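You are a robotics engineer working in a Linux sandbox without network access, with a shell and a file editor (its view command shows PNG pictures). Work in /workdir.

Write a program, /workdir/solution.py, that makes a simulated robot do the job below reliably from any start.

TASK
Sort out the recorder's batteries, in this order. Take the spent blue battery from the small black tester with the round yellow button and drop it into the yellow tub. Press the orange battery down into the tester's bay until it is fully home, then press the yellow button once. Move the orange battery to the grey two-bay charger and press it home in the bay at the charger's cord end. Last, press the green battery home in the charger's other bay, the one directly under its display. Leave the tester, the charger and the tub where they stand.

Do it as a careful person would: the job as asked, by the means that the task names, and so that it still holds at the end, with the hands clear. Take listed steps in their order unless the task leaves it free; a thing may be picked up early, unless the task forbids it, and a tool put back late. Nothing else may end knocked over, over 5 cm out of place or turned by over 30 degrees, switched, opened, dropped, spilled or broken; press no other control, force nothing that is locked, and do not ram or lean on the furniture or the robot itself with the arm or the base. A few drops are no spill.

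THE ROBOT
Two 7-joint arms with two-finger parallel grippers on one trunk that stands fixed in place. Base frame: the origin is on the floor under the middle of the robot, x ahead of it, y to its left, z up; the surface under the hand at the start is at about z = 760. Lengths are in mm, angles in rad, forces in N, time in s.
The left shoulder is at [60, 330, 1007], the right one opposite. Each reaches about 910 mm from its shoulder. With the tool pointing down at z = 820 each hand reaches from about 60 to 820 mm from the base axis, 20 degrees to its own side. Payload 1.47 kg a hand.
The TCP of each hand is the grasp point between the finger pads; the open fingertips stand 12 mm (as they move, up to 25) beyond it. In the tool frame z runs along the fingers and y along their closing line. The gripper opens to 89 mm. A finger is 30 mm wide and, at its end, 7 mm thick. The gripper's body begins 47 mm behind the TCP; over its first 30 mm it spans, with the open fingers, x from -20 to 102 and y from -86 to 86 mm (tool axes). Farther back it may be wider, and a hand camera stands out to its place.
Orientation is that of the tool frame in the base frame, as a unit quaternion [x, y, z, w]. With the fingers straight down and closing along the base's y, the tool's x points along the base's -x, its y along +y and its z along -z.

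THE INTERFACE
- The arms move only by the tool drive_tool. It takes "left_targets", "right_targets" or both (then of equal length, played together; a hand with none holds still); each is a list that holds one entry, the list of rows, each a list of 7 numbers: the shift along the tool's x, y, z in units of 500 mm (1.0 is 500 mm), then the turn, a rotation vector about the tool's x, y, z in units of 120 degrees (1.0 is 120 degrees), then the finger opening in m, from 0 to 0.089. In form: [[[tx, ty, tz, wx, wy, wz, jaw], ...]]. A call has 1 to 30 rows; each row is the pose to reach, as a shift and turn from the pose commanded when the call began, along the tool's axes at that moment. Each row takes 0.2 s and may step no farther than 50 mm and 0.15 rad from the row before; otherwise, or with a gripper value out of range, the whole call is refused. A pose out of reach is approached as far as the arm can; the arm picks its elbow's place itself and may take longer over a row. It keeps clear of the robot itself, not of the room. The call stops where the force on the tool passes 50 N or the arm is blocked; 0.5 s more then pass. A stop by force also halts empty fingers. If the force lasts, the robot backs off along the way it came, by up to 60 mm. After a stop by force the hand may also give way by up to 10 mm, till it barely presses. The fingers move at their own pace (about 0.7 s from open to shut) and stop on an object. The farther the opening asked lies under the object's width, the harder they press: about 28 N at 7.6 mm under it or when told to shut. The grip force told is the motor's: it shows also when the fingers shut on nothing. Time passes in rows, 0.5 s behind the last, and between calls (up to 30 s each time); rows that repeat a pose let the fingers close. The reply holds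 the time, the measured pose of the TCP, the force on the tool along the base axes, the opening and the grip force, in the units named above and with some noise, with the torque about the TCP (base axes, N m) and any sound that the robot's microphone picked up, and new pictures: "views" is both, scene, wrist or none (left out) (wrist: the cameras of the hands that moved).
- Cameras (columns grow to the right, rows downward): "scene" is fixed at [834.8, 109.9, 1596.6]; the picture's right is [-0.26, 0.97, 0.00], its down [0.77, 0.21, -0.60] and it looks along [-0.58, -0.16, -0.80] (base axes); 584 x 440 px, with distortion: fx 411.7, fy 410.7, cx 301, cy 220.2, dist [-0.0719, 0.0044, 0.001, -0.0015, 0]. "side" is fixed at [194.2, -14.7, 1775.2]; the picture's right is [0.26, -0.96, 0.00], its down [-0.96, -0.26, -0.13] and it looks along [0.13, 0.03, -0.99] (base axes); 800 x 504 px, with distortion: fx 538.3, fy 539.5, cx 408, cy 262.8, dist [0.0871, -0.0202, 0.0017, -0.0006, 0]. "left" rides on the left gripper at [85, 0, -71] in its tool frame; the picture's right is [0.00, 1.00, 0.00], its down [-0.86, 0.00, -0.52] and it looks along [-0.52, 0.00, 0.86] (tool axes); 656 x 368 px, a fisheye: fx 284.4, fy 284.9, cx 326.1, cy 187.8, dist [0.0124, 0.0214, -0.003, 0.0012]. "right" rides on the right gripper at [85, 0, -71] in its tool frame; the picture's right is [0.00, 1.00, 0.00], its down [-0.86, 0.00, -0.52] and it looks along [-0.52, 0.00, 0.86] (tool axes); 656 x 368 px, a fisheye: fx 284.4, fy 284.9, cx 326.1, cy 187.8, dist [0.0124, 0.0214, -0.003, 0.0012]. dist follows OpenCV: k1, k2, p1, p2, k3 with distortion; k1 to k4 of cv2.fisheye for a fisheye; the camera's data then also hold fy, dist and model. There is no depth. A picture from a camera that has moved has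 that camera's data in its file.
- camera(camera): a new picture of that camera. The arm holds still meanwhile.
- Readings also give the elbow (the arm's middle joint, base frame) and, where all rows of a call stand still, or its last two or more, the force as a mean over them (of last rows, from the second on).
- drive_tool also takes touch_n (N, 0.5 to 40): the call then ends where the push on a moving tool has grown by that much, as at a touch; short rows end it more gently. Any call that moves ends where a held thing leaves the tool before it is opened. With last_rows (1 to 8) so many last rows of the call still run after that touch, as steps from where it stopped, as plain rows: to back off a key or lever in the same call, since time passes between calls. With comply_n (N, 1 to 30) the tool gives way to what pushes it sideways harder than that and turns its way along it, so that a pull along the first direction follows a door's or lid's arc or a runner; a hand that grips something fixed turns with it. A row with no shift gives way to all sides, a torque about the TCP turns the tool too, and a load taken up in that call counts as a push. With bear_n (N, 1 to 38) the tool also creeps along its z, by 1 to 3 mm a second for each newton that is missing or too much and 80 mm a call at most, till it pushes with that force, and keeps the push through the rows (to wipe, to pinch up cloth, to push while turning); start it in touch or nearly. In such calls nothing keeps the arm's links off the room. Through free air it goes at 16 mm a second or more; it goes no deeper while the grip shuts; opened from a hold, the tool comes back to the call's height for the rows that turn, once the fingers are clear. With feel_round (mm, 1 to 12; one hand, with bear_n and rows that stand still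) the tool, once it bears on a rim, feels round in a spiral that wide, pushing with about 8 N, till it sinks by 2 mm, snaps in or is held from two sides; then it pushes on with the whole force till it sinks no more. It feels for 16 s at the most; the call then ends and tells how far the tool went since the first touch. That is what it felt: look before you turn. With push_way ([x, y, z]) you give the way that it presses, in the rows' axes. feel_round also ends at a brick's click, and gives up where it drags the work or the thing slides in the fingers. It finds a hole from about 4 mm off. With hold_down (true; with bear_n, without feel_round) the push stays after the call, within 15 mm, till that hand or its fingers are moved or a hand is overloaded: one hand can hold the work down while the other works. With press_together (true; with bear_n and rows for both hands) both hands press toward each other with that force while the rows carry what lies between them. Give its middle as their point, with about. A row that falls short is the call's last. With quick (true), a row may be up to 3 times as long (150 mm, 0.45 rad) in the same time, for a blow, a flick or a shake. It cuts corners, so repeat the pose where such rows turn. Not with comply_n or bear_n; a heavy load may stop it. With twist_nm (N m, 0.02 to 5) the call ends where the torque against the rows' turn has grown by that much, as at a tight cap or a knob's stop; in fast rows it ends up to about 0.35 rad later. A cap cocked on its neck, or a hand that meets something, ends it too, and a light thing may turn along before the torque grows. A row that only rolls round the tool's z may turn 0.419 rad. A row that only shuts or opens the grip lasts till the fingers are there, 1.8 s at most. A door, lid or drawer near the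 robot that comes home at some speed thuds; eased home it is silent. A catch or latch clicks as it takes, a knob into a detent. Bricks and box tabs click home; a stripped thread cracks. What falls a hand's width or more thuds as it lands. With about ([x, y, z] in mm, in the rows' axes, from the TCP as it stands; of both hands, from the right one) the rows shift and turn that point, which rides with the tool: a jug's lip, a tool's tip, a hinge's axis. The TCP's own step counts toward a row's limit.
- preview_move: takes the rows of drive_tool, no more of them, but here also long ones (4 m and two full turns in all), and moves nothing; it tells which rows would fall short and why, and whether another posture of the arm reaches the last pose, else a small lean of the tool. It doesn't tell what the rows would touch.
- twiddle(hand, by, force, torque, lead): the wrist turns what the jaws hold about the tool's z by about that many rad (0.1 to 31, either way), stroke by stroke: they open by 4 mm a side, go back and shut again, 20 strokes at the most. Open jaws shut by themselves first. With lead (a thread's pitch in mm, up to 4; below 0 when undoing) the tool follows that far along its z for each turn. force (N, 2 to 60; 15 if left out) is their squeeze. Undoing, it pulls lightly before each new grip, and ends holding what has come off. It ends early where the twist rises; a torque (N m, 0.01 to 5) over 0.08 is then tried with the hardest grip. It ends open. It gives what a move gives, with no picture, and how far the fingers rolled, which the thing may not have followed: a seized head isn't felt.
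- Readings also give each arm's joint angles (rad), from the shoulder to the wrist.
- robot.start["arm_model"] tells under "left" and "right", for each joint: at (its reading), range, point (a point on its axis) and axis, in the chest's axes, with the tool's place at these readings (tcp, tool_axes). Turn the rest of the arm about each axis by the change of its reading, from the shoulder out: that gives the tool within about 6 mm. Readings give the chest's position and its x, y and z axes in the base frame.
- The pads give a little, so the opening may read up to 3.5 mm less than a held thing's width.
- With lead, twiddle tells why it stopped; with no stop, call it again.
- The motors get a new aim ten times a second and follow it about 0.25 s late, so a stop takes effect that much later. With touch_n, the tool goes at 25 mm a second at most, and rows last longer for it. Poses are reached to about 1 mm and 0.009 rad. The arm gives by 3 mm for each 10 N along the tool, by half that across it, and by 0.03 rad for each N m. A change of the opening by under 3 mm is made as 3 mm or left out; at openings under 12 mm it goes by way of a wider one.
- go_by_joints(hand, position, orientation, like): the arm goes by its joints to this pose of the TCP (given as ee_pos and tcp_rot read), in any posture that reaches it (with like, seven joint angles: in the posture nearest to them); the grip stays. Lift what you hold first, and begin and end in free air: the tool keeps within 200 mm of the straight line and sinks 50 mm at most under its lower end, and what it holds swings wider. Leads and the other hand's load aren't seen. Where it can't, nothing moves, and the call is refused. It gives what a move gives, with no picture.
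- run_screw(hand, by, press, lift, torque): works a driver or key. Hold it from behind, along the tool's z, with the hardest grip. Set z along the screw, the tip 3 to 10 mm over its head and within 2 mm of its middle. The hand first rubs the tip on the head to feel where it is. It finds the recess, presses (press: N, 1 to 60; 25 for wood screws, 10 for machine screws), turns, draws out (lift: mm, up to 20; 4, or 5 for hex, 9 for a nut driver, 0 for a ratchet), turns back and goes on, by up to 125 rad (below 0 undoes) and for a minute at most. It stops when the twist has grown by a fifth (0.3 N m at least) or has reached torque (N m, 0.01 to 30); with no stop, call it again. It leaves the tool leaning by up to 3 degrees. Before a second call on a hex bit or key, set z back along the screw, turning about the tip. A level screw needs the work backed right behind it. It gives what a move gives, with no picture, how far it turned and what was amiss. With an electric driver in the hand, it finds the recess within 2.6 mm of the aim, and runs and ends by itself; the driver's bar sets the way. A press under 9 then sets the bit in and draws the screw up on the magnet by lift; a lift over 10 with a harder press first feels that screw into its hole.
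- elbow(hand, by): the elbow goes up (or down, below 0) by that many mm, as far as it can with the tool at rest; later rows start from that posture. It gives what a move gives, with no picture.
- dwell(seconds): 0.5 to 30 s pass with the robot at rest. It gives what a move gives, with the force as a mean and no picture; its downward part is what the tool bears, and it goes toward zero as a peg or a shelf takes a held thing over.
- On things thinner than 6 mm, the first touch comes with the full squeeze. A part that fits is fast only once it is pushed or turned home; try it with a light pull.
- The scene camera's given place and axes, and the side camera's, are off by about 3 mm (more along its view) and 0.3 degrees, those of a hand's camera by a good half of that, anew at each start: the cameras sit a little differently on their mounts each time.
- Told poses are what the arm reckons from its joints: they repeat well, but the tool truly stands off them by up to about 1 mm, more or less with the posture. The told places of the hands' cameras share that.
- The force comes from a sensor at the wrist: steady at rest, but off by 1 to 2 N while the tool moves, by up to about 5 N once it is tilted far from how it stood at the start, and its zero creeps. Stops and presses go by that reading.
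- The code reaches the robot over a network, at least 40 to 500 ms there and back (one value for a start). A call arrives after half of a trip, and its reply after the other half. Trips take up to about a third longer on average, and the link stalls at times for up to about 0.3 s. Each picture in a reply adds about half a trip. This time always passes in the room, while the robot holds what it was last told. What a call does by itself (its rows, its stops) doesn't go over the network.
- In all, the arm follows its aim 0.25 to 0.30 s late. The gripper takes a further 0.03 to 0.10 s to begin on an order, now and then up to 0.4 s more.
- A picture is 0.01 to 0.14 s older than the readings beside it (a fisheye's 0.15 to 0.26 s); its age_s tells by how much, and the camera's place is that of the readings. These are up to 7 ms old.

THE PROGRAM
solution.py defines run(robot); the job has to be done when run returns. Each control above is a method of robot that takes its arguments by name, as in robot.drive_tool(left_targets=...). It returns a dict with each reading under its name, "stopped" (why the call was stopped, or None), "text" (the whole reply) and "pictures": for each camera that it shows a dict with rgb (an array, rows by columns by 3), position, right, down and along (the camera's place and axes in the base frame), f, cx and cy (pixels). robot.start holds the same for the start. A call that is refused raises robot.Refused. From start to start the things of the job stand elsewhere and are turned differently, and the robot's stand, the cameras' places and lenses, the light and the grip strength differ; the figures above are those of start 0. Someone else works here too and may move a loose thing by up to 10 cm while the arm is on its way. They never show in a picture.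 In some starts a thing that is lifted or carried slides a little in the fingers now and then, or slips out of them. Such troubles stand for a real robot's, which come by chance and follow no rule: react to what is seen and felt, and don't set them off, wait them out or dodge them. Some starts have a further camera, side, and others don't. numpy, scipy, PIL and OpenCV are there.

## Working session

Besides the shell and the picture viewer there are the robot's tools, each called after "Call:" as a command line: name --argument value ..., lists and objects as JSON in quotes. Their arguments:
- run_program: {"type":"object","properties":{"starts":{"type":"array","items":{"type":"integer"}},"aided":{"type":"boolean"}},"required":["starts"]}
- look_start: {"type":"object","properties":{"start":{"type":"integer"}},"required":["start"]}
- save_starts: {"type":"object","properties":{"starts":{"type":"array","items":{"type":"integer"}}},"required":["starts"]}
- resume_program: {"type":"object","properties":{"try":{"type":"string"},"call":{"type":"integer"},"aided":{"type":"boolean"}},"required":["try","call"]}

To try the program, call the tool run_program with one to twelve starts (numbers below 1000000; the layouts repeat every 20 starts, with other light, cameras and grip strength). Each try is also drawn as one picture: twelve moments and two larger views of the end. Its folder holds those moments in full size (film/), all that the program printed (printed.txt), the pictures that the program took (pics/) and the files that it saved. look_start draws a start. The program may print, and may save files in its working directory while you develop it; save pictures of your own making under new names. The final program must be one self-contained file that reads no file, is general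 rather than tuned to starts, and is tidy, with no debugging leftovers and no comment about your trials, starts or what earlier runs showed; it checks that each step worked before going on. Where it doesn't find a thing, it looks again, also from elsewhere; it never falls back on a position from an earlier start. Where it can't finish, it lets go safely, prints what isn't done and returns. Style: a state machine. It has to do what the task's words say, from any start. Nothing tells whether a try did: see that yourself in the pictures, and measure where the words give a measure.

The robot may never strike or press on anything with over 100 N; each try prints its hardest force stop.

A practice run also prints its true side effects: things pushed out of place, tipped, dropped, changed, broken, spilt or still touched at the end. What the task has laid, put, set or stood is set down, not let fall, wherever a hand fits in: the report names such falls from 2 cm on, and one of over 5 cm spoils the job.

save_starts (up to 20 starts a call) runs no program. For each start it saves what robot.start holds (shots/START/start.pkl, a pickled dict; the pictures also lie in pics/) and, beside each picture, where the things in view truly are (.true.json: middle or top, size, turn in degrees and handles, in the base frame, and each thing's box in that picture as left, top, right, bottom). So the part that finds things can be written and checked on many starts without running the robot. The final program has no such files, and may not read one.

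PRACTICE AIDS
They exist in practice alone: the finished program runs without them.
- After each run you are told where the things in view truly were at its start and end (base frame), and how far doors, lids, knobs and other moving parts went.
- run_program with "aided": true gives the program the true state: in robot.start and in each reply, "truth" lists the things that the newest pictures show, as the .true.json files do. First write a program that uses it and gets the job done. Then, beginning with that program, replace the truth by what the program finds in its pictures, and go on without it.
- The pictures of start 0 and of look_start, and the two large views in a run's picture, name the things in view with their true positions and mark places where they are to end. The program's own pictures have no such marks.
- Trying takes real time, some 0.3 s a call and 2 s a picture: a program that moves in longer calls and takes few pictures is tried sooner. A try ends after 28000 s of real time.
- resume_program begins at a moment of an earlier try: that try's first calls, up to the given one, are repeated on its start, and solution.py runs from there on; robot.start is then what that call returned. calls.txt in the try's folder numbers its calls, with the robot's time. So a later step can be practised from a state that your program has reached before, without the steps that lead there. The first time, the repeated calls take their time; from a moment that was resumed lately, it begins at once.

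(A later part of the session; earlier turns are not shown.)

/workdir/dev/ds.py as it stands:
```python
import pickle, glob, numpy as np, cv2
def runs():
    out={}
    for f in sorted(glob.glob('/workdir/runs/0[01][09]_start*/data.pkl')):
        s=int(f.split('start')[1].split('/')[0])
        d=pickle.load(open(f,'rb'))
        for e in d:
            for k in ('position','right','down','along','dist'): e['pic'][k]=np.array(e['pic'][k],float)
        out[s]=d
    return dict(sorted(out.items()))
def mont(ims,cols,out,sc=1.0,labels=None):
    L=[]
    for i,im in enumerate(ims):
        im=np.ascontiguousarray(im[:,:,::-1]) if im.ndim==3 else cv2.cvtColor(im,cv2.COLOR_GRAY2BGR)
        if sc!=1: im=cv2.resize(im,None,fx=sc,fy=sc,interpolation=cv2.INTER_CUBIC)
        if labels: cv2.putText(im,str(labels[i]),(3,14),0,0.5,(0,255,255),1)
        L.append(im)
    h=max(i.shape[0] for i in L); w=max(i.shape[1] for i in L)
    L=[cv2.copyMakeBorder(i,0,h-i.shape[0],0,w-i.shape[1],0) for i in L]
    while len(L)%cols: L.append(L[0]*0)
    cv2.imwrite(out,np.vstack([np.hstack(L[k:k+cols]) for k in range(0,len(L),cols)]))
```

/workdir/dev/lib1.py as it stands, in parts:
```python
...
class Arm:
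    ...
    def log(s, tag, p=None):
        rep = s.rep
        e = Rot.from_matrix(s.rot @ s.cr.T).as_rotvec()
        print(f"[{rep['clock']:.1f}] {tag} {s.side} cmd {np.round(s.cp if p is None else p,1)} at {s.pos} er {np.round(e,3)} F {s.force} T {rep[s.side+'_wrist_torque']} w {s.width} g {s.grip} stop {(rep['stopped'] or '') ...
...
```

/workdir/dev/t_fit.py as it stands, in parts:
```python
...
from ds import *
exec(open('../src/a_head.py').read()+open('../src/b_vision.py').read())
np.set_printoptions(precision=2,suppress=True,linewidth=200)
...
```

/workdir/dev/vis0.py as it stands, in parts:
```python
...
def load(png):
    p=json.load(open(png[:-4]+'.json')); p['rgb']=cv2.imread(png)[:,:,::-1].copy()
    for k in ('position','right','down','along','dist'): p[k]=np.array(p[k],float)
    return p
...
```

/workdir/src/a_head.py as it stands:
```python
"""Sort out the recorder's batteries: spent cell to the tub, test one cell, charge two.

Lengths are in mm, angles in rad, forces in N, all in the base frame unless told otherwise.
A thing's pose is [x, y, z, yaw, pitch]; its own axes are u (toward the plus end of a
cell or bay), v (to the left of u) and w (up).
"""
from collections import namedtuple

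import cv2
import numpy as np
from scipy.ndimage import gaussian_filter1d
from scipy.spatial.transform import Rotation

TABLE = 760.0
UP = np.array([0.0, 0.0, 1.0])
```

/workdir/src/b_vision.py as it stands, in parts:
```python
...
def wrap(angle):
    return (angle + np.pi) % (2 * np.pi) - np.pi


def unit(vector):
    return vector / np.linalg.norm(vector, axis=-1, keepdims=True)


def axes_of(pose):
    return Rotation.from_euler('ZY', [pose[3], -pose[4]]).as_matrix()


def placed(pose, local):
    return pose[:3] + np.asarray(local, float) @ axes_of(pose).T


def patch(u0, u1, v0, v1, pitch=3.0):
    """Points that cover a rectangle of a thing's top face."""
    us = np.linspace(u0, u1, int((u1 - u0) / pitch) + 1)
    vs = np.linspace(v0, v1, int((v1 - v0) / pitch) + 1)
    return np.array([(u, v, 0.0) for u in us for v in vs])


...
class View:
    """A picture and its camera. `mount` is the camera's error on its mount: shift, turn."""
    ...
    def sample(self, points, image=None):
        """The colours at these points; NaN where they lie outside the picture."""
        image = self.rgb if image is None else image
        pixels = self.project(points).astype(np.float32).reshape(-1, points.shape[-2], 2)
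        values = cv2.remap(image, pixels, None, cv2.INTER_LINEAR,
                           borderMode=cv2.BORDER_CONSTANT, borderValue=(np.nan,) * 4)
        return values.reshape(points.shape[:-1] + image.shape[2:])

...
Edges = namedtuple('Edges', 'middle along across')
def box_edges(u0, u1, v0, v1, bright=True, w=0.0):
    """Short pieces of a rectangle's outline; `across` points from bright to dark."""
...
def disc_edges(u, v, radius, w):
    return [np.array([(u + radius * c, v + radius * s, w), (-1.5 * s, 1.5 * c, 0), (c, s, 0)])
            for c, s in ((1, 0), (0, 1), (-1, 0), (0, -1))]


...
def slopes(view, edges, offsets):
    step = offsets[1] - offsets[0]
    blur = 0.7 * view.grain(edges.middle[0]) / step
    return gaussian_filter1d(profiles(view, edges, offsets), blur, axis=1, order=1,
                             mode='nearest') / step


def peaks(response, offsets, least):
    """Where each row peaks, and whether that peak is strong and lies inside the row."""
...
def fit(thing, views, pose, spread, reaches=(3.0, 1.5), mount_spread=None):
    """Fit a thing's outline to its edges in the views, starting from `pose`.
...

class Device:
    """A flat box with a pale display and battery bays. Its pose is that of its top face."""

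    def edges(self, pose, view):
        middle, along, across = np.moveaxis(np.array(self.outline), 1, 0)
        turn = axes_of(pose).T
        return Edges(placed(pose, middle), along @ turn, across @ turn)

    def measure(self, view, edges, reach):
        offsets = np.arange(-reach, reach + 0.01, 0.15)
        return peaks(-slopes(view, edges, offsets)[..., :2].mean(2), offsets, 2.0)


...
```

```bash
cd /workdir/src && cat > c_cell.py <<'E'


class Cell:
    """An AA cell: a coloured sleeve with a white cap at its plus end."""
    length, radius, height = 50.3, 7.15, 7.2
    slices, cap_from, cap_to = (-19.0, -8.0, 3.0, 10.0, 19.5), 15.4, 23.7

    def __init__(self, name, hue):
        self.name, self.hue = name, hue

    def edges(self, pose, view):
        """First slices of the axis, each with a flank to either side; then the cross edges."""
        u = axes_of(pose)[:, 0]
        side = unit(np.cross(u, view.position - pose[:3]))
        front = np.cross(side, u)
        pieces = [(at * u, 4 * u, side) for at in self.slices]
        for at, way in ((self.cap_from, -u), (self.cap_to, u), (-self.length / 2, -u)):
            pieces += [(at * u + self.radius * (0.87 * front + lateral * side), 2 * side, way)
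                       for lateral in (-0.5, 0.5)]
        middle, along, across = np.moveaxis(np.array(pieces), 1, 0)
        return Edges(pose[:3] + middle, along, across)

    def measure(self, view, edges, reach):
        count, step = len(self.slices), self.radius / 40
        inner = int(reach / step)
        offsets = step * np.arange(-inner - 40, inner + 41)
        slope = slopes(view, edges, offsets)
        strength = np.linalg.norm(slope, axis=2)
        flanks = np.sqrt(strength[:count, :-80] * strength[:count, 80:])
        cap = -slope[count:-2, 40:-40, 0 if self.name == 'blue' else 2]
        return peaks(np.vstack([flanks, cap, strength[-2:, 40:-40]]), offsets[40:-40], 3.0)
E
cd ../dev && cat > t_cell.py <<'E'
from ds import *
exec(''.join(open('../src/'+f).read() for f in ('a_head.py','b_vision.py','c_cell.py')))
np.set_printoptions(precision=2,suppress=True,linewidth=200)
D=runs()
parts=[patch(-22,-11,-4,4),patch(-10,1,-4,4),patch(2,13,-4,4),patch(17.5,22,-4,4,2),patch(-22,13,12.5,12.5),patch(-22,13,-12.5,-12.5)]
for n,idx in (('orange',(1,9,10)),('green',(0,11,12)),('blue',(2,3,4))):
    c=Cell(n,0); E=[]
    for s,d in D.items():
        t=d[idx[-1]]['known'][n if n!='blue' else 'alkaline battery']
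        p0=np.array([*t['centre'][:2],767.2 if n!='blue' else 778.3,np.radians(t['yaw']),0])
        out=[]
        for i in idx:
            v=View(d[i]['pic'])
            f=fit(c,[v],p0,[10,10,5,.2,1e-4],(5,2.5,1.5))
            L=np.log(np.array([v.sample(placed(f.pose,p)).mean(0) for p in parts])+8)
            r=L-L[3]; a=r[:,0]-r[:,1]; b=(r[:,0]+r[:,1])/2-r[:,2]
            out.append('%s %.0f s%.2f %.2f'%(np.round(f.pose[:3]-p0[:3],1),np.degrees(f.pose[3]-p0[3]),f.support,f.scatter))
            if i==idx[0]: col='cap %s hue %s chr %s lum %s'%(np.round(np.exp(L[3])),np.round(np.degrees(np.arctan2(b,a))[:3]),np.hypot(a,b)[:3],r.max(1)[[1,4,5]])
            e=c.edges(f.pose,v); sh,good=c.measure(v,e,1.5); E.append(np.where(good,sh,np.nan))
        print(n,s,' | '.join(out),col)
    print(np.nanmedian(E,0),np.nanstd(E,0),np.isfinite(E).mean(0),sep='\n')
E
python t_cell.py
```

```text
orange 1 [ 2.1  0.9 -1.7] 2 s1.00 0.12 | [-1.   1.1 -2.5] 0 s1.00 0.04 | [-1.3  0.9 -3.3] 1 s1.00 0.03 cap [191. 171. 135.] hue [57. 57. 58.] chr [0.75 0.67 0.73] lum [ 0.09 -0.78 -0.45]
orange 2 [ 0.8  1.9 -3.9] 1 s1.00 0.08 | [ 2.5 -2.  -2. ] 1 s1.00 0.07 | [ 3.  -1.6 -2. ] 1 s0.91 0.17 cap [171. 144. 111.] hue [59. 58. 58.] chr [0.8  0.67 0.74] lum [ 0.07 -0.57 -0.84]
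orange 3 [ 2.3  0.4 -2.1] -0 s1.00 0.05 | [-0.3  1.8 -3.4] 0 s1.00 0.03 | [ 0.1  2.1 -3.3] -0 s1.00 0.09 cap [224. 191. 146.] hue [61. 60. 58.] chr [0.95 0.77 0.76] lum [-0.04 -0.5  -0.65]
orange 4 [1.4 2.8 0.1] -1 s1.00 0.09 | [-0.9  3.2 -0.6] -0 s1.00 0.06 | [-1.2  2.7 -0.8] 0 s1.00 0.06 cap [259. 221. 168.] hue [61. 62. 63.] chr [0.78 0.74 0.85] lum [ 0.01 -0.68 -0.51]
orange 5 [-1.7 -0.2 -1.7] -0 s1.00 0.10 | [-0.2  1.5 -1. ] 0 s1.00 0.07 | [-0.3  2.  -1.3] -0 s1.00 0.03 cap [202. 177. 142.] hue [62. 60. 60.] chr [1.   0.82 0.91] lum [ 0.01 -0.79 -0.61]
orange 6 [ 3.2 -0.1  3.7] 1 s1.00 0.15 | [ 0.9 -2.2  1.4] -0 s1.00 0.05 | [ 1.  -2.3  1.3] 0 s1.00 0.12 cap [145. 123.  93.] hue [62. 59. 61.] chr [0.93 0.79 0.94] lum [ 0.11 -0.65 -0.6 ]
orange 7 [ 0.1  3.3 -0.3] -1 s1.00 0.13 | [-0.5  2.9  0.9] 0 s1.00 0.04 | [-0.4  2.8  0.6] -0 s1.00 0.17 cap [184. 151. 111.] hue [60. 59. 59.] chr [0.71 0.6  0.62] lum [-0.01 -0.93 -0.48]
orange 8 [ 1.  -2.2  0.2] 0 s1.00 0.12 | [ 0.2 -1.4 -1.5] 0 s1.00 0.08 | [-0.5 -1.3 -1.4] 0 s1.00 0.05 cap [200. 176. 134.] hue [58. 57. 59.] chr [0.77 0.68 0.81] lum [ 0.07 -0.79 -0.38]
orange 12 [ 3.1  0.4 -2. ] -1 s1.00 0.12 | [ 0.2 -0.5 -3. ] -1 s1.00 0.14 | [ 0.8 -1.1 -3.5] -0 s1.00 0.17 cap [198. 173. 134.] hue [60. 60. 62.] chr [0.87 0.81 0.96] lum [ 0.03 -0.46 -0.85]
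orange 13 [-0.3 -2.4  1. ] 0 s1.00 0.06 | [ 0.8 -1.5  0.1] 0 s1.00 0.09 | [ 0.4 -1.5  0. ] 1 s1.00 0.05 cap [195. 154. 114.] hue [61. 60. 62.] chr [0.99 0.89 1.05] lum [-0.   -0.68 -0.67]
orange 15 [ 0.5  1.8 -2.3] -1 s1.00 0.05 | [-1.2  1.2 -2.5] -0 s1.00 0.08 | [-1.5  1.  -2. ] -0 s1.00 0.08 cap [228. 208. 169.] hue [62. 61. 61.] chr [0.87 0.72 0.79] lum [ 0.06 -0.43 -1.36]
orange 16 [ 1.8  3.5 -0. ] 0 s1.00 0.07 | [ 3.6 -0.5 -3. ] -0 s1.00 0.07 | [ 3.4 -0.6 -2.3] -0 s1.00 0.09 cap [233. 186. 140.] hue [57. 55. 54.] chr [0.68 0.53 0.52] lum [-0.   -0.67 -0.59]
[-0.01  0.01  0.01  0.04 -0.03  0.01 -0.03 -0.01 -0.02 -0.03  0.03]
[0.09 0.08 0.08 0.07 0.22 0.12 0.11 0.12 0.16 0.12 0.1 ]
[1. 1. 1. 1. 1. 1. 1. 1. 1. 1. 1.]
green 1 [ 1.9  1.2 -0.5] 2 s0.73 0.13 | [ 0.6  2.2 -0.9] 0 s1.00 0.16 | [-0.1  1.9 -1.6] 1 s1.00 0.08 cap [147. 128.  97.] hue [179. 177. 176.] chr [0.13 0.46 0.46] lum [-0.1  -0.99 -1.12]
green 2 [-2.  -0.2  0.2] -1 s0.36 0.10 | [0.7 0.7 1.9] -0 s1.00 0.05 | [0.1 0.5 1.9] 0 s1.00 0.10 cap [29. 24. 19.] hue [-178. -179. -148.] chr [0.53 0.44 0.03] lum [1.33 0.32 0.7 ]
green 3 [ 0.8 -0.8  0.1] -1 s0.55 0.18 | [ 1.5 -3.6 -2.4] 1 s1.00 0.08 | [ 3.  -2.1 -0.3] 1 s1.00 0.06 cap [138. 175. 111.] hue [  3. -45. -36.] chr [0.08 0.04 0.06] lum [ 0.11 -0.26 -0.51]
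green 4 [ 0.7  0.5 -1.2] -0 s1.00 0.06 | [ 1.   0.1 -1.9] 1 s1.00 0.07 | [ 1.4 -0.7 -2.6] 0 s1.00 0.04 cap [141. 149. 103.] hue [ 177. -179. -178.] chr [0.36 0.34 0.32] lum [-0.02 -0.41 -0.47]
green 5 [ 2.5  1.4 -0.8] 1 s1.00 0.14 | [ 1.8  1.4 -1.2] -0 s1.00 0.05 | [ 1.5  1.7 -1.5] -0 s1.00 0.17 cap [169. 149. 118.] hue [178. 179. 176.] chr [0.51 0.47 0.49] lum [-0.09 -1.39 -0.99]
green 6 [-1.3 -2.  -1.8] 0 s1.00 0.03 | [-0.1 -1.3  0.6] -0 s1.00 0.07 | [-0.5 -1.3  0.7] -0 s1.00 0.06 cap [125. 122.  86.] hue [176. 176. 180.] chr [0.36 0.33 0.38] lum [-0.14 -0.38 -0.46]
green 7 [-0.1  3.2 -0.8] 0 s1.00 0.09 | [3.9 1.7 1.1] 0 s1.00 0.07 | [ 1.9  2.3 -1.8] 0 s1.00 0.08 cap [186. 181. 133.] hue [174. 179. 175.] chr [0.24 0.22 0.22] lum [-0.13 -0.63 -0.4 ]
green 8 [2.1 1.6 2.1] 1 s1.00 0.10 | [ 2.8 -0.8 -1.9] -0 s1.00 0.05 | [ 1.9 -1.3 -1. ] 0 s1.00 0.08 cap [208. 196. 157.] hue [174. 174. 173.] chr [0.5  0.42 0.46] lum [-0.27 -1.21 -1.34]
green 12 [-2.   0.7  4. ] -0 s1.00 0.06 | [0.4 1.3 1.2] -1 s0.82 0.09 | [0.3 1.1 1.7] 0 s1.00 0.11 cap [166. 158. 123.] hue [173. 176. 175.] chr [0.36 0.31 0.34] lum [-0.17 -1.32 -1.38]
green 13 [-0.8  0.2  1.7] 1 s1.00 0.08 | [-0.3  0.   1.6] -0 s1.00 0.03 | [-0.9 -0.1  1.2] -0 s1.00 0.04 cap [123. 127.  89.] hue [174. 176. 178.] chr [0.27 0.26 0.28] lum [-0.14 -1.11 -0.77]
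green 15 [-0.4 -1.9  0.8] 0 s1.00 0.10 | [ 0.1 -1.3  1.1] -0 s1.00 0.06 | [ 0.4 -0.3  0.9] -0 s1.00 0.14 cap [225. 202. 162.] hue [174. 173. 171.] chr [0.49 0.42 0.5 ] lum [-0.2  -1.34 -1.25]
green 16 [-0.1  1.  -2.4] 2 s1.00 0.14 | [ 1.1 -3.7 -2.2] -9 s0.64 0.33 | [ 3.8 -1.7 -3.8] 1 s0.91 0.10 cap [182. 180. 151.] hue [170. 170. 171.] chr [0.4  0.34 0.35] lum [-0.33 -0.54 -0.82]
[-0.02  0.02  0.02  0.04 -0.06 -0.06 -0.09 -0.01 -0.13  0.01  0.01]
[0.06 0.22 0.13 0.21 0.23 0.12 0.15 0.14 0.17 0.22 0.3 ]
[0.97 1.   0.97 0.97 0.97 0.94 0.94 0.97 0.92 0.97 0.97]
blue 1 [-0.2  0.3 -1.2] 0 s1.00 0.11 | [-4.9  0.1  1.4] 0 s0.73 0.04 | [-1.3 -1.3 -1.8] 0 s1.00 0.04 cap [222. 205. 164.] hue [-119. -118. -118.] chr [0.78 0.68 0.67] lum [-0.26 -1.48 -1.41]
blue 2 [-0.6  2.5 -1.5] 0 s1.00 0.08 | [-5.1  2.2  1. ] -0 s0.64 0.29 | [-0.2  2.6 -1.9] -0 s1.00 0.06 cap [206. 182. 145.] hue [-119. -118. -117.] chr [0.78 0.67 0.63] lum [-0.27 -1.47 -1.44]
blue 3 [-1.2  0.3 -1. ] 0 s1.00 0.06 | [-5.8  0.   1.3] -0 s0.73 0.12 | [-0.9  0.5 -1.6] 0 s1.00 0.12 cap [234. 211. 167.] hue [-120. -119. -119.] chr [0.77 0.7  0.68] lum [-0.28 -1.51 -1.41]
blue 4 [0.6 2.  0.1] 0 s1.00 0.03 | [-2.2  2.6  1.6] -8 s0.45 0.94 | [0.9 2.5 0.1] 0 s1.00 0.09 cap [255. 241. 202.] hue [-119. -117. -116.] chr [0.7  0.6  0.56] lum [-0.27 -1.44 -1.34]
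blue 5 [-3.3  0.7 -0.6] -0 s1.00 0.06 | [-2.6  0.5  0.9] 0 s1.00 0.15 | [-2.2  0.4 -0.7] 0 s1.00 0.08 cap [230. 207. 169.] hue [-120. -119. -119.] chr [0.8  0.7  0.67] lum [-0.27 -1.57 -1.45]
blue 6 [3.3 0.  2.6] -0 s1.00 0.07 | [1.3 0.3 4.8] -8 s0.45 0.61 | [ 3.3 -0.1  1.6] 0 s1.00 0.07 cap [178. 157. 123.] hue [-119. -117. -118.] chr [0.74 0.62 0.66] lum [-0.26 -1.53 -1.42]
blue 7 [-1.7  2.8  0.2] -0 s1.00 0.09 | [-2.   2.3  1.7] 1 s1.00 0.12 | [-0.4  2.5  1.3] 0 s1.00 0.08 cap [211. 191. 154.] hue [-121. -120. -119.] chr [0.86 0.78 0.74] lum [-0.32 -1.49 -1.42]
blue 8 [ 0.1 -2.5  0.5] -0 s1.00 0.05 | [-2.  -1.2  1.8] -8 s0.45 0.73 | [ 0.8 -1.7  1.4] 0 s1.00 0.07 cap [212. 196. 157.] hue [-119. -119. -119.] chr [0.74 0.66 0.7 ] lum [-0.27 -1.54 -1.4 ]
blue 12 [ 0.9  0.3 -1.6] 0 s1.00 0.10 | [-3.4  0.4  2.2] -0 s0.82 0.05 | [ 1.   0.1 -1.9] 0 s1.00 0.13 cap [204. 183. 145.] hue [-120. -120. -119.] chr [0.83 0.74 0.76] lum [-0.27 -1.49 -1.4 ]
blue 13 [-0.2 -2.4  1. ] -0 s1.00 0.08 | [-0.4 -1.4  2. ] 0 s1.00 0.14 | [ 0.1 -1.7  0.8] 0 s1.00 0.05 cap [194. 161. 124.] hue [-120. -119. -119.] chr [0.82 0.74 0.71] lum [-0.3  -1.54 -1.45]
blue 15 [-1.3  1.9 -1.6] -0 s1.00 0.04 | [-2.2  1.7 -1.1] 0 s1.00 0.15 | [-1.1  2.  -1.8] 0 s1.00 0.04 cap [248. 234. 198.] hue [-120. -119. -118.] chr [0.81 0.71 0.66] lum [-0.32 -1.46 -1.39]
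blue 16 [ 0.9  2.6 -1.1] -0 s1.00 0.13 | [-2.4  2.6  3.1] -0 s0.73 0.18 | [ 0.7  2.5 -1.9] -0 s1.00 0.04 cap [227. 194. 152.] hue [-120. -119. -119.] chr [0.82 0.73 0.67] lum [-0.31 -1.5  -1.44]
[-0.01 -0.01  0.01  0.04 -0.02 -0.05 -0.12 -0.15 -0.02 -0.08  0.12]
[0.03 0.26 0.04 0.28 0.07 0.14 0.25 0.22 0.16 0.34 0.15]
[1.   1.   0.92 1.   1.   1.   1.   1.   0.92 0.92 1.  ]
```

```bash
cd /workdir/src && python - <<'E'
s=open('b_vision.py').read()
a=s.index('class Device:')
open('b_vision.py','w').write(s[:a].rstrip()+'''


# ---------------------------------------------------------------- searching pictures

Sighting = namedtuple('Sighting', 'score pose')
WHITE = np.array([0.13, 0.2])


def tone(colour):
    """Red against green and yellow against blue, of a logarithmic colour."""
    red, green, blue = np.moveaxis(colour, -1, 0)
    return np.stack([red - green, (red + green) / 2 - blue], -1)


def second_least(values):
    return np.sort(values, axis=0)[1]


def grade(margins):
    """One score for several margins, each of which is 1 when it is plainly met."""
    margins = np.nan_to_num(np.array(margins), nan=-1.0)
    return np.minimum(margins.min(0), 1.0) + 0.1 * np.minimum(margins, 4.0).mean(0)


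def search(thing, view, z, centre, half, most=4):
    """The likeliest poses of a thing at height z, within a square round `centre`."""
    cell, half = 1.5, half + 70
    span = np.arange(-half, half + cell, cell)
    corner = np.asarray(centre[:2]) - half
    xs, ys = np.meshgrid(centre[0] + span, centre[1] + span, indexing='ij')
    plan = np.log(view.sample(np.stack([xs, ys, np.full_like(xs, z)], -1)) + 8)
    pale = np.nan_to_num(plan[..., 2], nan=3.0)
    spot = cv2.GaussianBlur(pale, (0, 0), 2) - cv2.GaussianBlur(pale, (0, 0), 14)
    seeds = corner + 2 * cell * np.argwhere(spot[::2, ::2] > 0.22)
    points = np.vstack(thing.parts)[:, :2] - thing.anchor
    share = np.repeat(np.eye(len(thing.parts), dtype=np.float32),
                      [len(part) for part in thing.parts], 1)
    share /= share.sum(1, keepdims=True)

    def turned(offsets, yaw):
        return offsets @ np.array([[np.cos(yaw), np.sin(yaw)], [-np.sin(yaw), np.cos(yaw)]])

    def best_yaw(anchors, yaws):
        scores = []
        for yaw in yaws:
            at = (anchors - corner + turned(points, yaw)[:, None]) / cell
            colours = cv2.remap(plan, at[..., ::-1].astype(np.float32), None, cv2.INTER_LINEAR,
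                                borderMode=cv2.BORDER_REPLICATE)
            scores.append(thing.score(np.tensordot(share, colours, 1)))
        return np.max(scores, 0), yaws[np.argmax(scores, 0)]

    if not len(seeds):
        return []
    seeds = seeds[::len(seeds) // 20000 + 1]
    scores, yaws = best_yaw(seeds, np.radians(np.arange(0, 360, 10)))
    near = np.mgrid[-2:2.1:1, -2:2.1:1].reshape(2, -1).T
    found = []
    while len(found) < most and scores.max() > 0.1:
        top = scores.argmax()
        fine, fine_yaws = best_yaw(seeds[top] + near, yaws[top] + np.radians(np.arange(-8, 9, 2)))
        k = fine.argmax()
        middle = seeds[top] + near[k] - turned(np.array(thing.anchor), fine_yaws[k])
        found.append(Sighting(fine[k], np.r_[middle, z, wrap(fine_yaws[k]), 0.0]))
        scores[np.linalg.norm(seeds - seeds[top], axis=1) < 15] = -1.0
    return sorted(found, key=lambda sighting: -sighting.score)
''')
open('c_things.py','w').write('''

# ---------------------------------------------------------------- the things of the job

class Device:
    """A flat box with a pale display and battery bays. Its pose is that of its top face."""

    def edges(self, pose, view):
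        middle, along, across = np.moveaxis(np.array(self.outline), 1, 0)
        turn = axes_of(pose).T
        return Edges(placed(pose, middle), along @ turn, across @ turn)

    def measure(self, view, edges, reach):
        offsets = np.arange(-reach, reach + 0.01, 0.15)
        return peaks(-slopes(view, edges, offsets)[..., :2].mean(2), offsets, 2.0)


class Tester(Device):
    name, height, half = 'tester', 20.8, (36.0, 37.5)
    bays = {'bay': (0.0, 21.2)}
    display, key, anchor = (-30.4, 6.1, -17.45, -1.05), (21.0, -9.25), (-12.0, -9.0)
    outline = box_edges(*display) + disc_edges(*key, 7.6, 1.0)
    parts = [patch(-28, -14, -15, -3, 4), patch(-10, 4, -15, -3, 4), patch(17, 25, -13, -5, 4),
             patch(-28, -4, 3, 9, 6), patch(4, 28, 3, 9, 6), patch(-28, -4, -22, -22, 6),
             patch(4, 28, -22, -22, 6), patch(9.7, 9.7, -15, -3, 4)]

    def score(self, colours):
        light = colours[..., 1]
        screen, key, case = light[:2].min(0), colours[2], light[3:].max(0)
        yellow = tone(key - colours[:2].mean(0))
        return grade([(screen - case) / 0.5, (key[:, 1] - case) / 0.4,
                      (yellow[:, 1] - 2 * np.abs(yellow[:, 0] - 0.3)) / 0.5,
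                      (0.45 - np.linalg.norm(tone(colours[3:].mean(0)) - WHITE, axis=1)) / 0.2,
                      (0.55 - np.linalg.norm(tone(colours[:2].mean(0)) - WHITE, axis=1)) / 0.2])


class Charger(Device):
    name, height, half = 'charger', 27.0, (37.5, 52.5)
    bays = {'cord bay': (0.0, 27.8), 'display bay': (0.0, 5.75)}
    display, anchor = (-20.1, 20.1, -32.3, -14.1), (0.0, -23.0)
    outline = box_edges(*display) + [piece for _, v in bays.values()
                                     for piece in box_edges(-25.6, 25.6, v - 7.7, v + 7.7, False)]
    parts = [patch(-18, -2, -30, -16, 4), patch(2, 18, -30, -16, 4),
             patch(-29, -24, -30, -16, 5), patch(24, 29, -30, -16, 5),
             patch(-24, 24, -38, -38, 6), patch(-24, 24, -8, -8, 6),
             patch(-24, 24, 16.8, 16.8, 6), patch(-28, 28, 42, 42, 7),
             patch(-22, 14, 1, 11, 5), patch(-22, 14, 23, 33, 5)]

    def score(self, colours):
        light = colours[..., 1]
        case, rib = colours[2:8], colours[6]
        grey = np.linalg.norm(tone(case) - WHITE, axis=2)
        bays = np.linalg.norm(colours[8:] - rib, axis=2)
        return grade([(light[:2].min(0) - light[2:6].max(0)) / 0.25,
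                      (0.4 - np.sort(grey, axis=0)[-2]) / 0.2, (0.6 - grey.max(0)) / 0.2,
                      (0.9 - np.ptp(light[2:8], axis=0)) / 0.4, bays.min(0) / 0.25,
                      (1.25 - light[:2].mean(0) + light[2:6].mean(0)) / 0.3])


class Cell:
    """An AA cell: a coloured sleeve with a white cap at its plus end."""
    length, radius, height = 50.3, 7.15, 7.2
    slices, cap_from, cap_to, anchor = (-19.0, -8.0, 3.0, 10.0, 19.5), 15.4, 23.7, (19.5, 0.0)
    stretches = ((-22, -11), (-10, 1), (2, 12), (17.5, 21.5))
    parts = ([patch(*stretch, -4.5, 4.5, 3) for stretch in stretches]
             + [patch(*stretch, v, v, 3) for stretch in stretches for v in (-11.5, 11.5)]
             + [patch(29, 29, -5, 5), patch(-29.5, -29.5, -5, 5)])

    def __init__(self, name, hue):
        self.name = name
        self.hue = np.array([np.cos(np.radians(hue)), np.sin(np.radians(hue))])

    def score(self, colours):
        sleeve, cap = colours[:3], colours[3]
        tint = tone(sleeve - cap)
        pure = tint @ self.hue - 2.5 * np.abs(tint @ [-self.hue[1], self.hue[0]])
        shine = (sleeve.mean(0) - cap).max(1)
        flanks = np.linalg.norm(colours[4:10] - np.repeat(sleeve, 2, 0), axis=2)
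        tail = np.linalg.norm(colours[13] - sleeve[0], axis=1)
        return grade([pure.min(0) / 0.25, (shine + 0.75) / 0.3, (0.5 - shine) / 0.3,
                      (0.45 - np.linalg.norm(tone(cap) - WHITE, axis=1)) / 0.25,
                      second_least(cap[:, 2] - colours[10:13, :, 2]) / 0.4,
                      second_least(flanks) / 0.45, tail / 0.4,
                      (0.9 - np.ptp(sleeve.max(2), axis=0)) / 0.5])

'''+open('c_cell.py').read().split("        self.name, self.hue = name, hue\n\n")[1]+'''

TESTER, CHARGER = Tester(), Charger()
BLUE, ORANGE, GREEN = Cell('blue', -119), Cell('orange', 60), Cell('green', 176)
''')
E
rm c_cell.py; cd ../dev && cat > t_search.py <<'E'
from ds import *
import sys,time,json
exec(''.join(open('../src/'+f).read() for f in ('a_head.py','b_vision.py','c_things.py')))
np.set_printoptions(precision=2,suppress=True,linewidth=200)
def cases(mode):
    if mode=='hand':
        for s,d in runs().items():
            k=d[-1]['known']; b=k['tester bay']['top']; c=k['front charger bay']['top']
            T={'tester':(b[0]+21,b[1],90),'charger':(c[0]+5.7,c[1]+.4,94),'blue':(*b[:2],90),'orange':(*k['orange']['centre'][:2],k['orange']['yaw']),'green':(*k['green']['centre'][:2],k['green']['yaw'])}
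            for e in d: yield f"{s} {e['tag']} {e['side'][0]}",e['pic'],T
    else:
        for s in range(20):
            st=pickle.load(open(f'../shots/{s}/start.pkl','rb')); k={}
            for f in glob.glob(f'../shots/{s}/pics/*.true.json'):
                j=json.load(open(f)); j=j if isinstance(j,list) else j.get('things',j)
                for t in j:
                    n=t['name']
                    if n=='rechargeable battery': n+=str(t['centre'])
                    k[n]=t
            b=k['tester bay']['top']; c=k['front charger bay']['top']
            r=sorted([t for n,t in k.items() if n.startswith('recharge')],key=lambda t:t['centre'][1])
            T={'tester':(b[0]+21,b[1],90),'charger':(c[0]+5.7,c[1]+.4,94),'blue':(*b[:2],90),'orange':(*r[0]['centre'][:2],r[0]['yaw']),'green':(*r[-1]['centre'][:2],r[-1]['yaw'])}
            for n,p in st['pictures'].items(): yield f'{s} {n}',p,T
if __name__=='__main__':
  for thing in [t for t in (TESTER,CHARGER,ORANGE,GREEN,BLUE) if t.name in sys.argv[2:]]:
    z=TABLE+thing.height+(11 if thing is BLUE else 0); tp=[];fp=[];miss=[];t0=time.time();n=0;errs=[]
    for lab,p,T in cases(sys.argv[1]):
        v=View(p); t=T[thing.name]; n+=1
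        S=search(thing,v,z,(520,0),400); hit=False
        for c in S:
            f=fit(thing,[v],c.pose,[5,5,3,.15,1e-4])
            rec=(c.score,f.support,lab,v,f.pose)
            if np.hypot(*(c.pose[:2]-t[:2]))<14 and abs(wrap(c.pose[3]-np.radians(t[2])))<.3:
                if not hit: tp.append(rec); errs.append((abs(np.degrees(wrap(f.pose[3]-np.radians(t[2])))),lab,f.support))
                hit=True
            elif np.hypot(*(c.pose[:2]-t[:2]))>25 or not hit: fp.append(rec)
        pose=np.array([*t[:2],z,np.radians(t[2]),0])
        if not hit and np.isfinite(v.sample(placed(pose,np.vstack(thing.parts))[None])).all(): miss.append((0,0,lab,v,pose))
    tp.sort(key=lambda r:r[0]); fp.sort(key=lambda r:-r[0])
    print(thing.name,'%.2fs'%((time.time()-t0)/n),'tp',len(tp),np.percentile([r[0] for r in tp],[0,5,20,50]),np.percentile([r[1] for r in tp],[0,5,20,50]),'miss',len(miss),'fp',[(round(float(r[0]),2),round(float(r[1]),2)) for r in fp[:10]])
    print('   yaw err',[(round(a,1),b,round(float(c),2)) for a,b,c in sorted(errs,reverse=True)[:6]])
    ims=[];labs=[]
    for kind,L in (('T',tp[:12]),('M',miss[::max(1,len(miss)//24)][:24]),('F',fp[:12])):
        for sc,su,lab,v,pose in L:
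            h=60 if thing is CHARGER else 45
            g=np.stack(np.meshgrid(np.linspace(-h,h,150),np.linspace(h,-h,150),[0]),-1)[:,:,0]
            ims.append(np.nan_to_num(v.sample(placed(pose,g))).astype(np.uint8)); labs.append(f'{kind}{sc:.1f} {lab}')
    mont(ims,12,f'../v/s_{thing.name}.png',1,labs)
E
(python t_search.py hand tester charger blue > /tmp/o1 2>&1 & python t_search.py hand orange green >/tmp/o2 2>&1; wait); cat /tmp/o1 /tmp/o2; python -c "
import cv2,numpy as np
cv2.imwrite('../v/a.png',np.vstack([cv2.imread(f'../v/s_{n}.png') for n in ('tester','charger','orange','green')]))"
```

```text
Still running in the background as job /tmp/bash_jobs.1000/663c13adf011 (pid 2089).
```

View /workdir/v/a.png

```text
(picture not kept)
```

```bash
J=/tmp/bash_jobs.1000/663c13adf011; ls $J; cat $J/rc $J/stdout $J/stderr 2>/dev/null; echo ---; cat /tmp/o1 /tmp/o2; ps aux | grep t_search | head; ls -la /workdir/src /workdir/v; free -m
```

```text
pid
rc
stderr
stdout
waiter
0
tester 1.12s tp 123 [0.65 1.15 1.16 1.18] [0.88 1.   1.   1.  ] miss 16 fp [(0.95, 0.69), (0.85, 0.88), (0.85, 0.75), (0.84, 0.69), (0.8, 0.5), (0.79, 0.25), (0.77, 0.56), (0.73, 0.69), (0.73, 0.31), (0.71, 0.56)]
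   yaw err [(np.float64(0.6), '7 testerA r', 1.0), (np.float64(0.5), '16 orangeL r', 1.0), (np.float64(0.5), '16 testerB r', 1.0), (np.float64(0.5), '16 testerD r', 1.0), (np.float64(0.5), '6 survey l', 1.0), (np.float64(0.4), '7 survey l', 1.0)]
charger 1.71s tp 133 [1.07 1.21 1.22 1.23] [0.64 0.86 0.9  0.95] miss 32 fp [(1.23, 0.43), (1.22, 0.45), (1.22, 0.33), (1.22, 0.29), (1.22, 0.29), (1.22, 0.24), (1.22, 0.36), (1.22, 0.21), (1.21, 0.19), (1.21, 0.31)]
   yaw err [(np.float64(1.9), '8 survey l', 0.67), (np.float64(0.6), '8 testerC r', 0.88), (np.float64(0.5), '5 chargerD l', 0.98), (np.float64(0.5), '8 testerA r', 0.95), (np.float64(0.5), '7 survey r', 1.0), (np.float64(0.5), '12 chargerB l', 1.0)]
blue 0.87s tp 156 [1.11 1.16 1.18 1.22] [0.27 0.45 0.55 0.73] miss 4 fp [(1.25, 0.64), (1.19, 0.45), (1.18, 0.45), (1.17, 0.73), (1.17, 0.55), (1.16, 0.45), (1.16, 0.27), (1.15, 0.27), (1.15, 0.27), (1.15, 0.27)]
   yaw err [(np.float64(19.2), '2 orangeL r', 0.55), (np.float64(11.8), '16 chargerB l', 0.55), (np.float64(8.2), '16 testerA r', 0.45), (np.float64(8.1), '8 testerA r', 0.45), (np.float64(8.1), '13 testerA r', 0.45), (np.float64(7.5), '1 testerA r', 0.45)]
orange 1.57s tp 141 [1.14 1.2  1.23 1.25] [0.45 0.45 0.64 1.  ] miss 39 fp [(1.23, 0.27), (1.23, 0.36), (1.22, 0.45), (1.21, 0.45), (1.21, 0.45), (1.21, 0.64), (1.21, 0.27), (1.2, 0.64), (1.2, 0.64), (1.2, 0.36)]
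   yaw err [(np.float64(5.6), '2 greenL l', 1.0), (np.float64(5.0), '2 greenH l', 1.0), (np.float64(2.4), '2 chargerA l', 0.91), (np.float64(1.8), '13 chargerA l', 0.82), (np.float64(1.6), '7 testerA r', 0.91), (np.float64(1.5), '1 survey r', 1.0)]
green 1.58s tp 113 [0.51 1.19 1.23 1.25] [0.36 0.45 0.64 1.  ] miss 9 fp [(1.22, 0.45), (1.21, 0.82), (0.78, 0.27), (0.67, 0.27), (0.65, 0.27), (0.65, 0.45), (0.61, 0.36), (0.61, 0.45), (0.61, 0.27), (0.6, 0.55)]
   yaw err [(np.float64(18.3), '8 testerD r', 0.64), (np.float64(11.0), '1 orangeL r', 0.55), (np.float64(10.6), '4 chargerB l', 0.73), (np.float64(7.4), '12 orangeL r', 0.82), (np.float64(6.2), '16 chargerD l', 0.36), (np.float64(5.5), '4 testerD r', 0.82)]
---
tester 1.12s tp 123 [0.65 1.15 1.16 1.18] [0.88 1.   1.   1.  ] miss 16 fp [(0.95, 0.69), (0.85, 0.88), (0.85, 0.75), (0.84, 0.69), (0.8, 0.5), (0.79, 0.25), (0.77, 0.56), (0.73, 0.69), (0.73, 0.31), (0.71, 0.56)]
   yaw err [(np.float64(0.6), '7 testerA r', 1.0), (np.float64(0.5), '16 orangeL r', 1.0), (np.float64(0.5), '16 testerB r', 1.0), (np.float64(0.5), '16 testerD r', 1.0), (np.float64(0.5), '6 survey l', 1.0), (np.float64(0.4), '7 survey l', 1.0)]
charger 1.71s tp 133 [1.07 1.21 1.22 1.23] [0.64 0.86 0.9  0.95] miss 32 fp [(1.23, 0.43), (1.22, 0.45), (1.22, 0.33), (1.22, 0.29), (1.22, 0.29), (1.22, 0.24), (1.22, 0.36), (1.22, 0.21), (1.21, 0.19), (1.21, 0.31)]
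   yaw err [(np.float64(1.9), '8 survey l', 0.67), (np.float64(0.6), '8 testerC r', 0.88), (np.float64(0.5), '5 chargerD l', 0.98), (np.float64(0.5), '8 testerA r', 0.95), (np.float64(0.5), '7 survey r', 1.0), (np.float64(0.5), '12 chargerB l', 1.0)]
blue 0.87s tp 156 [1.11 1.16 1.18 1.22] [0.27 0.45 0.55 0.73] miss 4 fp [(1.25, 0.64), (1.19, 0.45), (1.18, 0.45), (1.17, 0.73), (1.17, 0.55), (1.16, 0.45), (1.16, 0.27), (1.15, 0.27), (1.15, 0.27), (1.15, 0.27)]
   yaw err [(np.float64(19.2), '2 orangeL r', 0.55), (np.float64(11.8), '16 chargerB l', 0.55), (np.float64(8.2), '16 testerA r', 0.45), (np.float64(8.1), '8 testerA r', 0.45), (np.float64(8.1), '13 testerA r', 0.45), (np.float64(7.5), '1 testerA r', 0.45)]
orange 1.57s tp 141 [1.14 1.2  1.23 1.25] [0.45 0.45 0.64 1.  ] miss 39 fp [(1.23, 0.27), (1.23, 0.36), (1.22, 0.45), (1.21, 0.45), (1.21, 0.45), (1.21, 0.64), (1.21, 0.27), (1.2, 0.64), (1.2, 0.64), (1.2, 0.36)]
   yaw err [(np.float64(5.6), '2 greenL l', 1.0), (np.float64(5.0), '2 greenH l', 1.0), (np.float64(2.4), '2 chargerA l', 0.91), (np.float64(1.8), '13 chargerA l', 0.82), (np.float64(1.6), '7 testerA r', 0.91), (np.float64(1.5), '1 survey r', 1.0)]
green 1.58s tp 113 [0.51 1.19 1.23 1.25] [0.36 0.45 0.64 1.  ] miss 9 fp [(1.22, 0.45), (1.21, 0.82), (0.78, 0.27), (0.67, 0.27), (0.65, 0.27), (0.65, 0.45), (0.61, 0.36), (0.61, 0.45), (0.61, 0.27), (0.6, 0.55)]
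   yaw err [(np.float64(18.3), '8 testerD r', 0.64), (np.float64(11.0), '1 orangeL r', 0.55), (np.float64(10.6), '4 chargerB l', 0.73), (np.float64(7.4), '12 orangeL r', 0.82), (np.float64(6.2), '16 chargerD l', 0.36), (np.float64(5.5), '4 testerD r', 0.82)]
agent     2132  0.0  0.0   4320  2648 ?        S    14:09   0:00 grep t_search
/workdir/src:
total 32
drwxr-xr-x 2 agent agent  4096 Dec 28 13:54 .
drwxr-xr-x 9 agent agent  4096 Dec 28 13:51 ..
-rw-r--r-- 1 agent agent   519 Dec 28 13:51 a_head.py
-rw-r--r-- 1 agent agent 10791 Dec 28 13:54 b_vision.py
-rw-r--r-- 1 agent agent  5637 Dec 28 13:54 c_things.py

/workdir/v:
total 21448
drwxr-xr-x 2 agent agent    4096 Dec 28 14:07 .
drwxr-xr-x 9 agent agent    4096 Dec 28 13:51 ..
-rw-r--r-- 1 agent agent 4513667 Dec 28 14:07 a.png
-rw-r--r-- 1 agent agent 4419445 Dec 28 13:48 b.png
-rw-r--r-- 1 agent agent  779580 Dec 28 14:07 s_blue.png
-rw-r--r-- 1 agent agent 1292803 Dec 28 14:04 s_charger.png
-rw-r--r-- 1 agent agent  864366 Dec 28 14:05 s_green.png
-rw-r--r-- 1 agent agent 1261454 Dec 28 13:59 s_orange.png
-rw-r--r-- 1 agent agent 1094768 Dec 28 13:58 s_tester.png
-rw-r--r-- 1 agent agent 2296108 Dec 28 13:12 scene0.png
-rw-r--r-- 1 agent agent 2291886 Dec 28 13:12 scene12.png
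-rw-r--r-- 1 agent agent  746571 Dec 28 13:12 scene18.png
-rw-r--r-- 1 agent agent 2375286 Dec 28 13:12 scene6.png
               total        used        free      shared  buff/cache   available
Mem:            3984         303        3624          13         276        3681
Swap:              0           0           0
```

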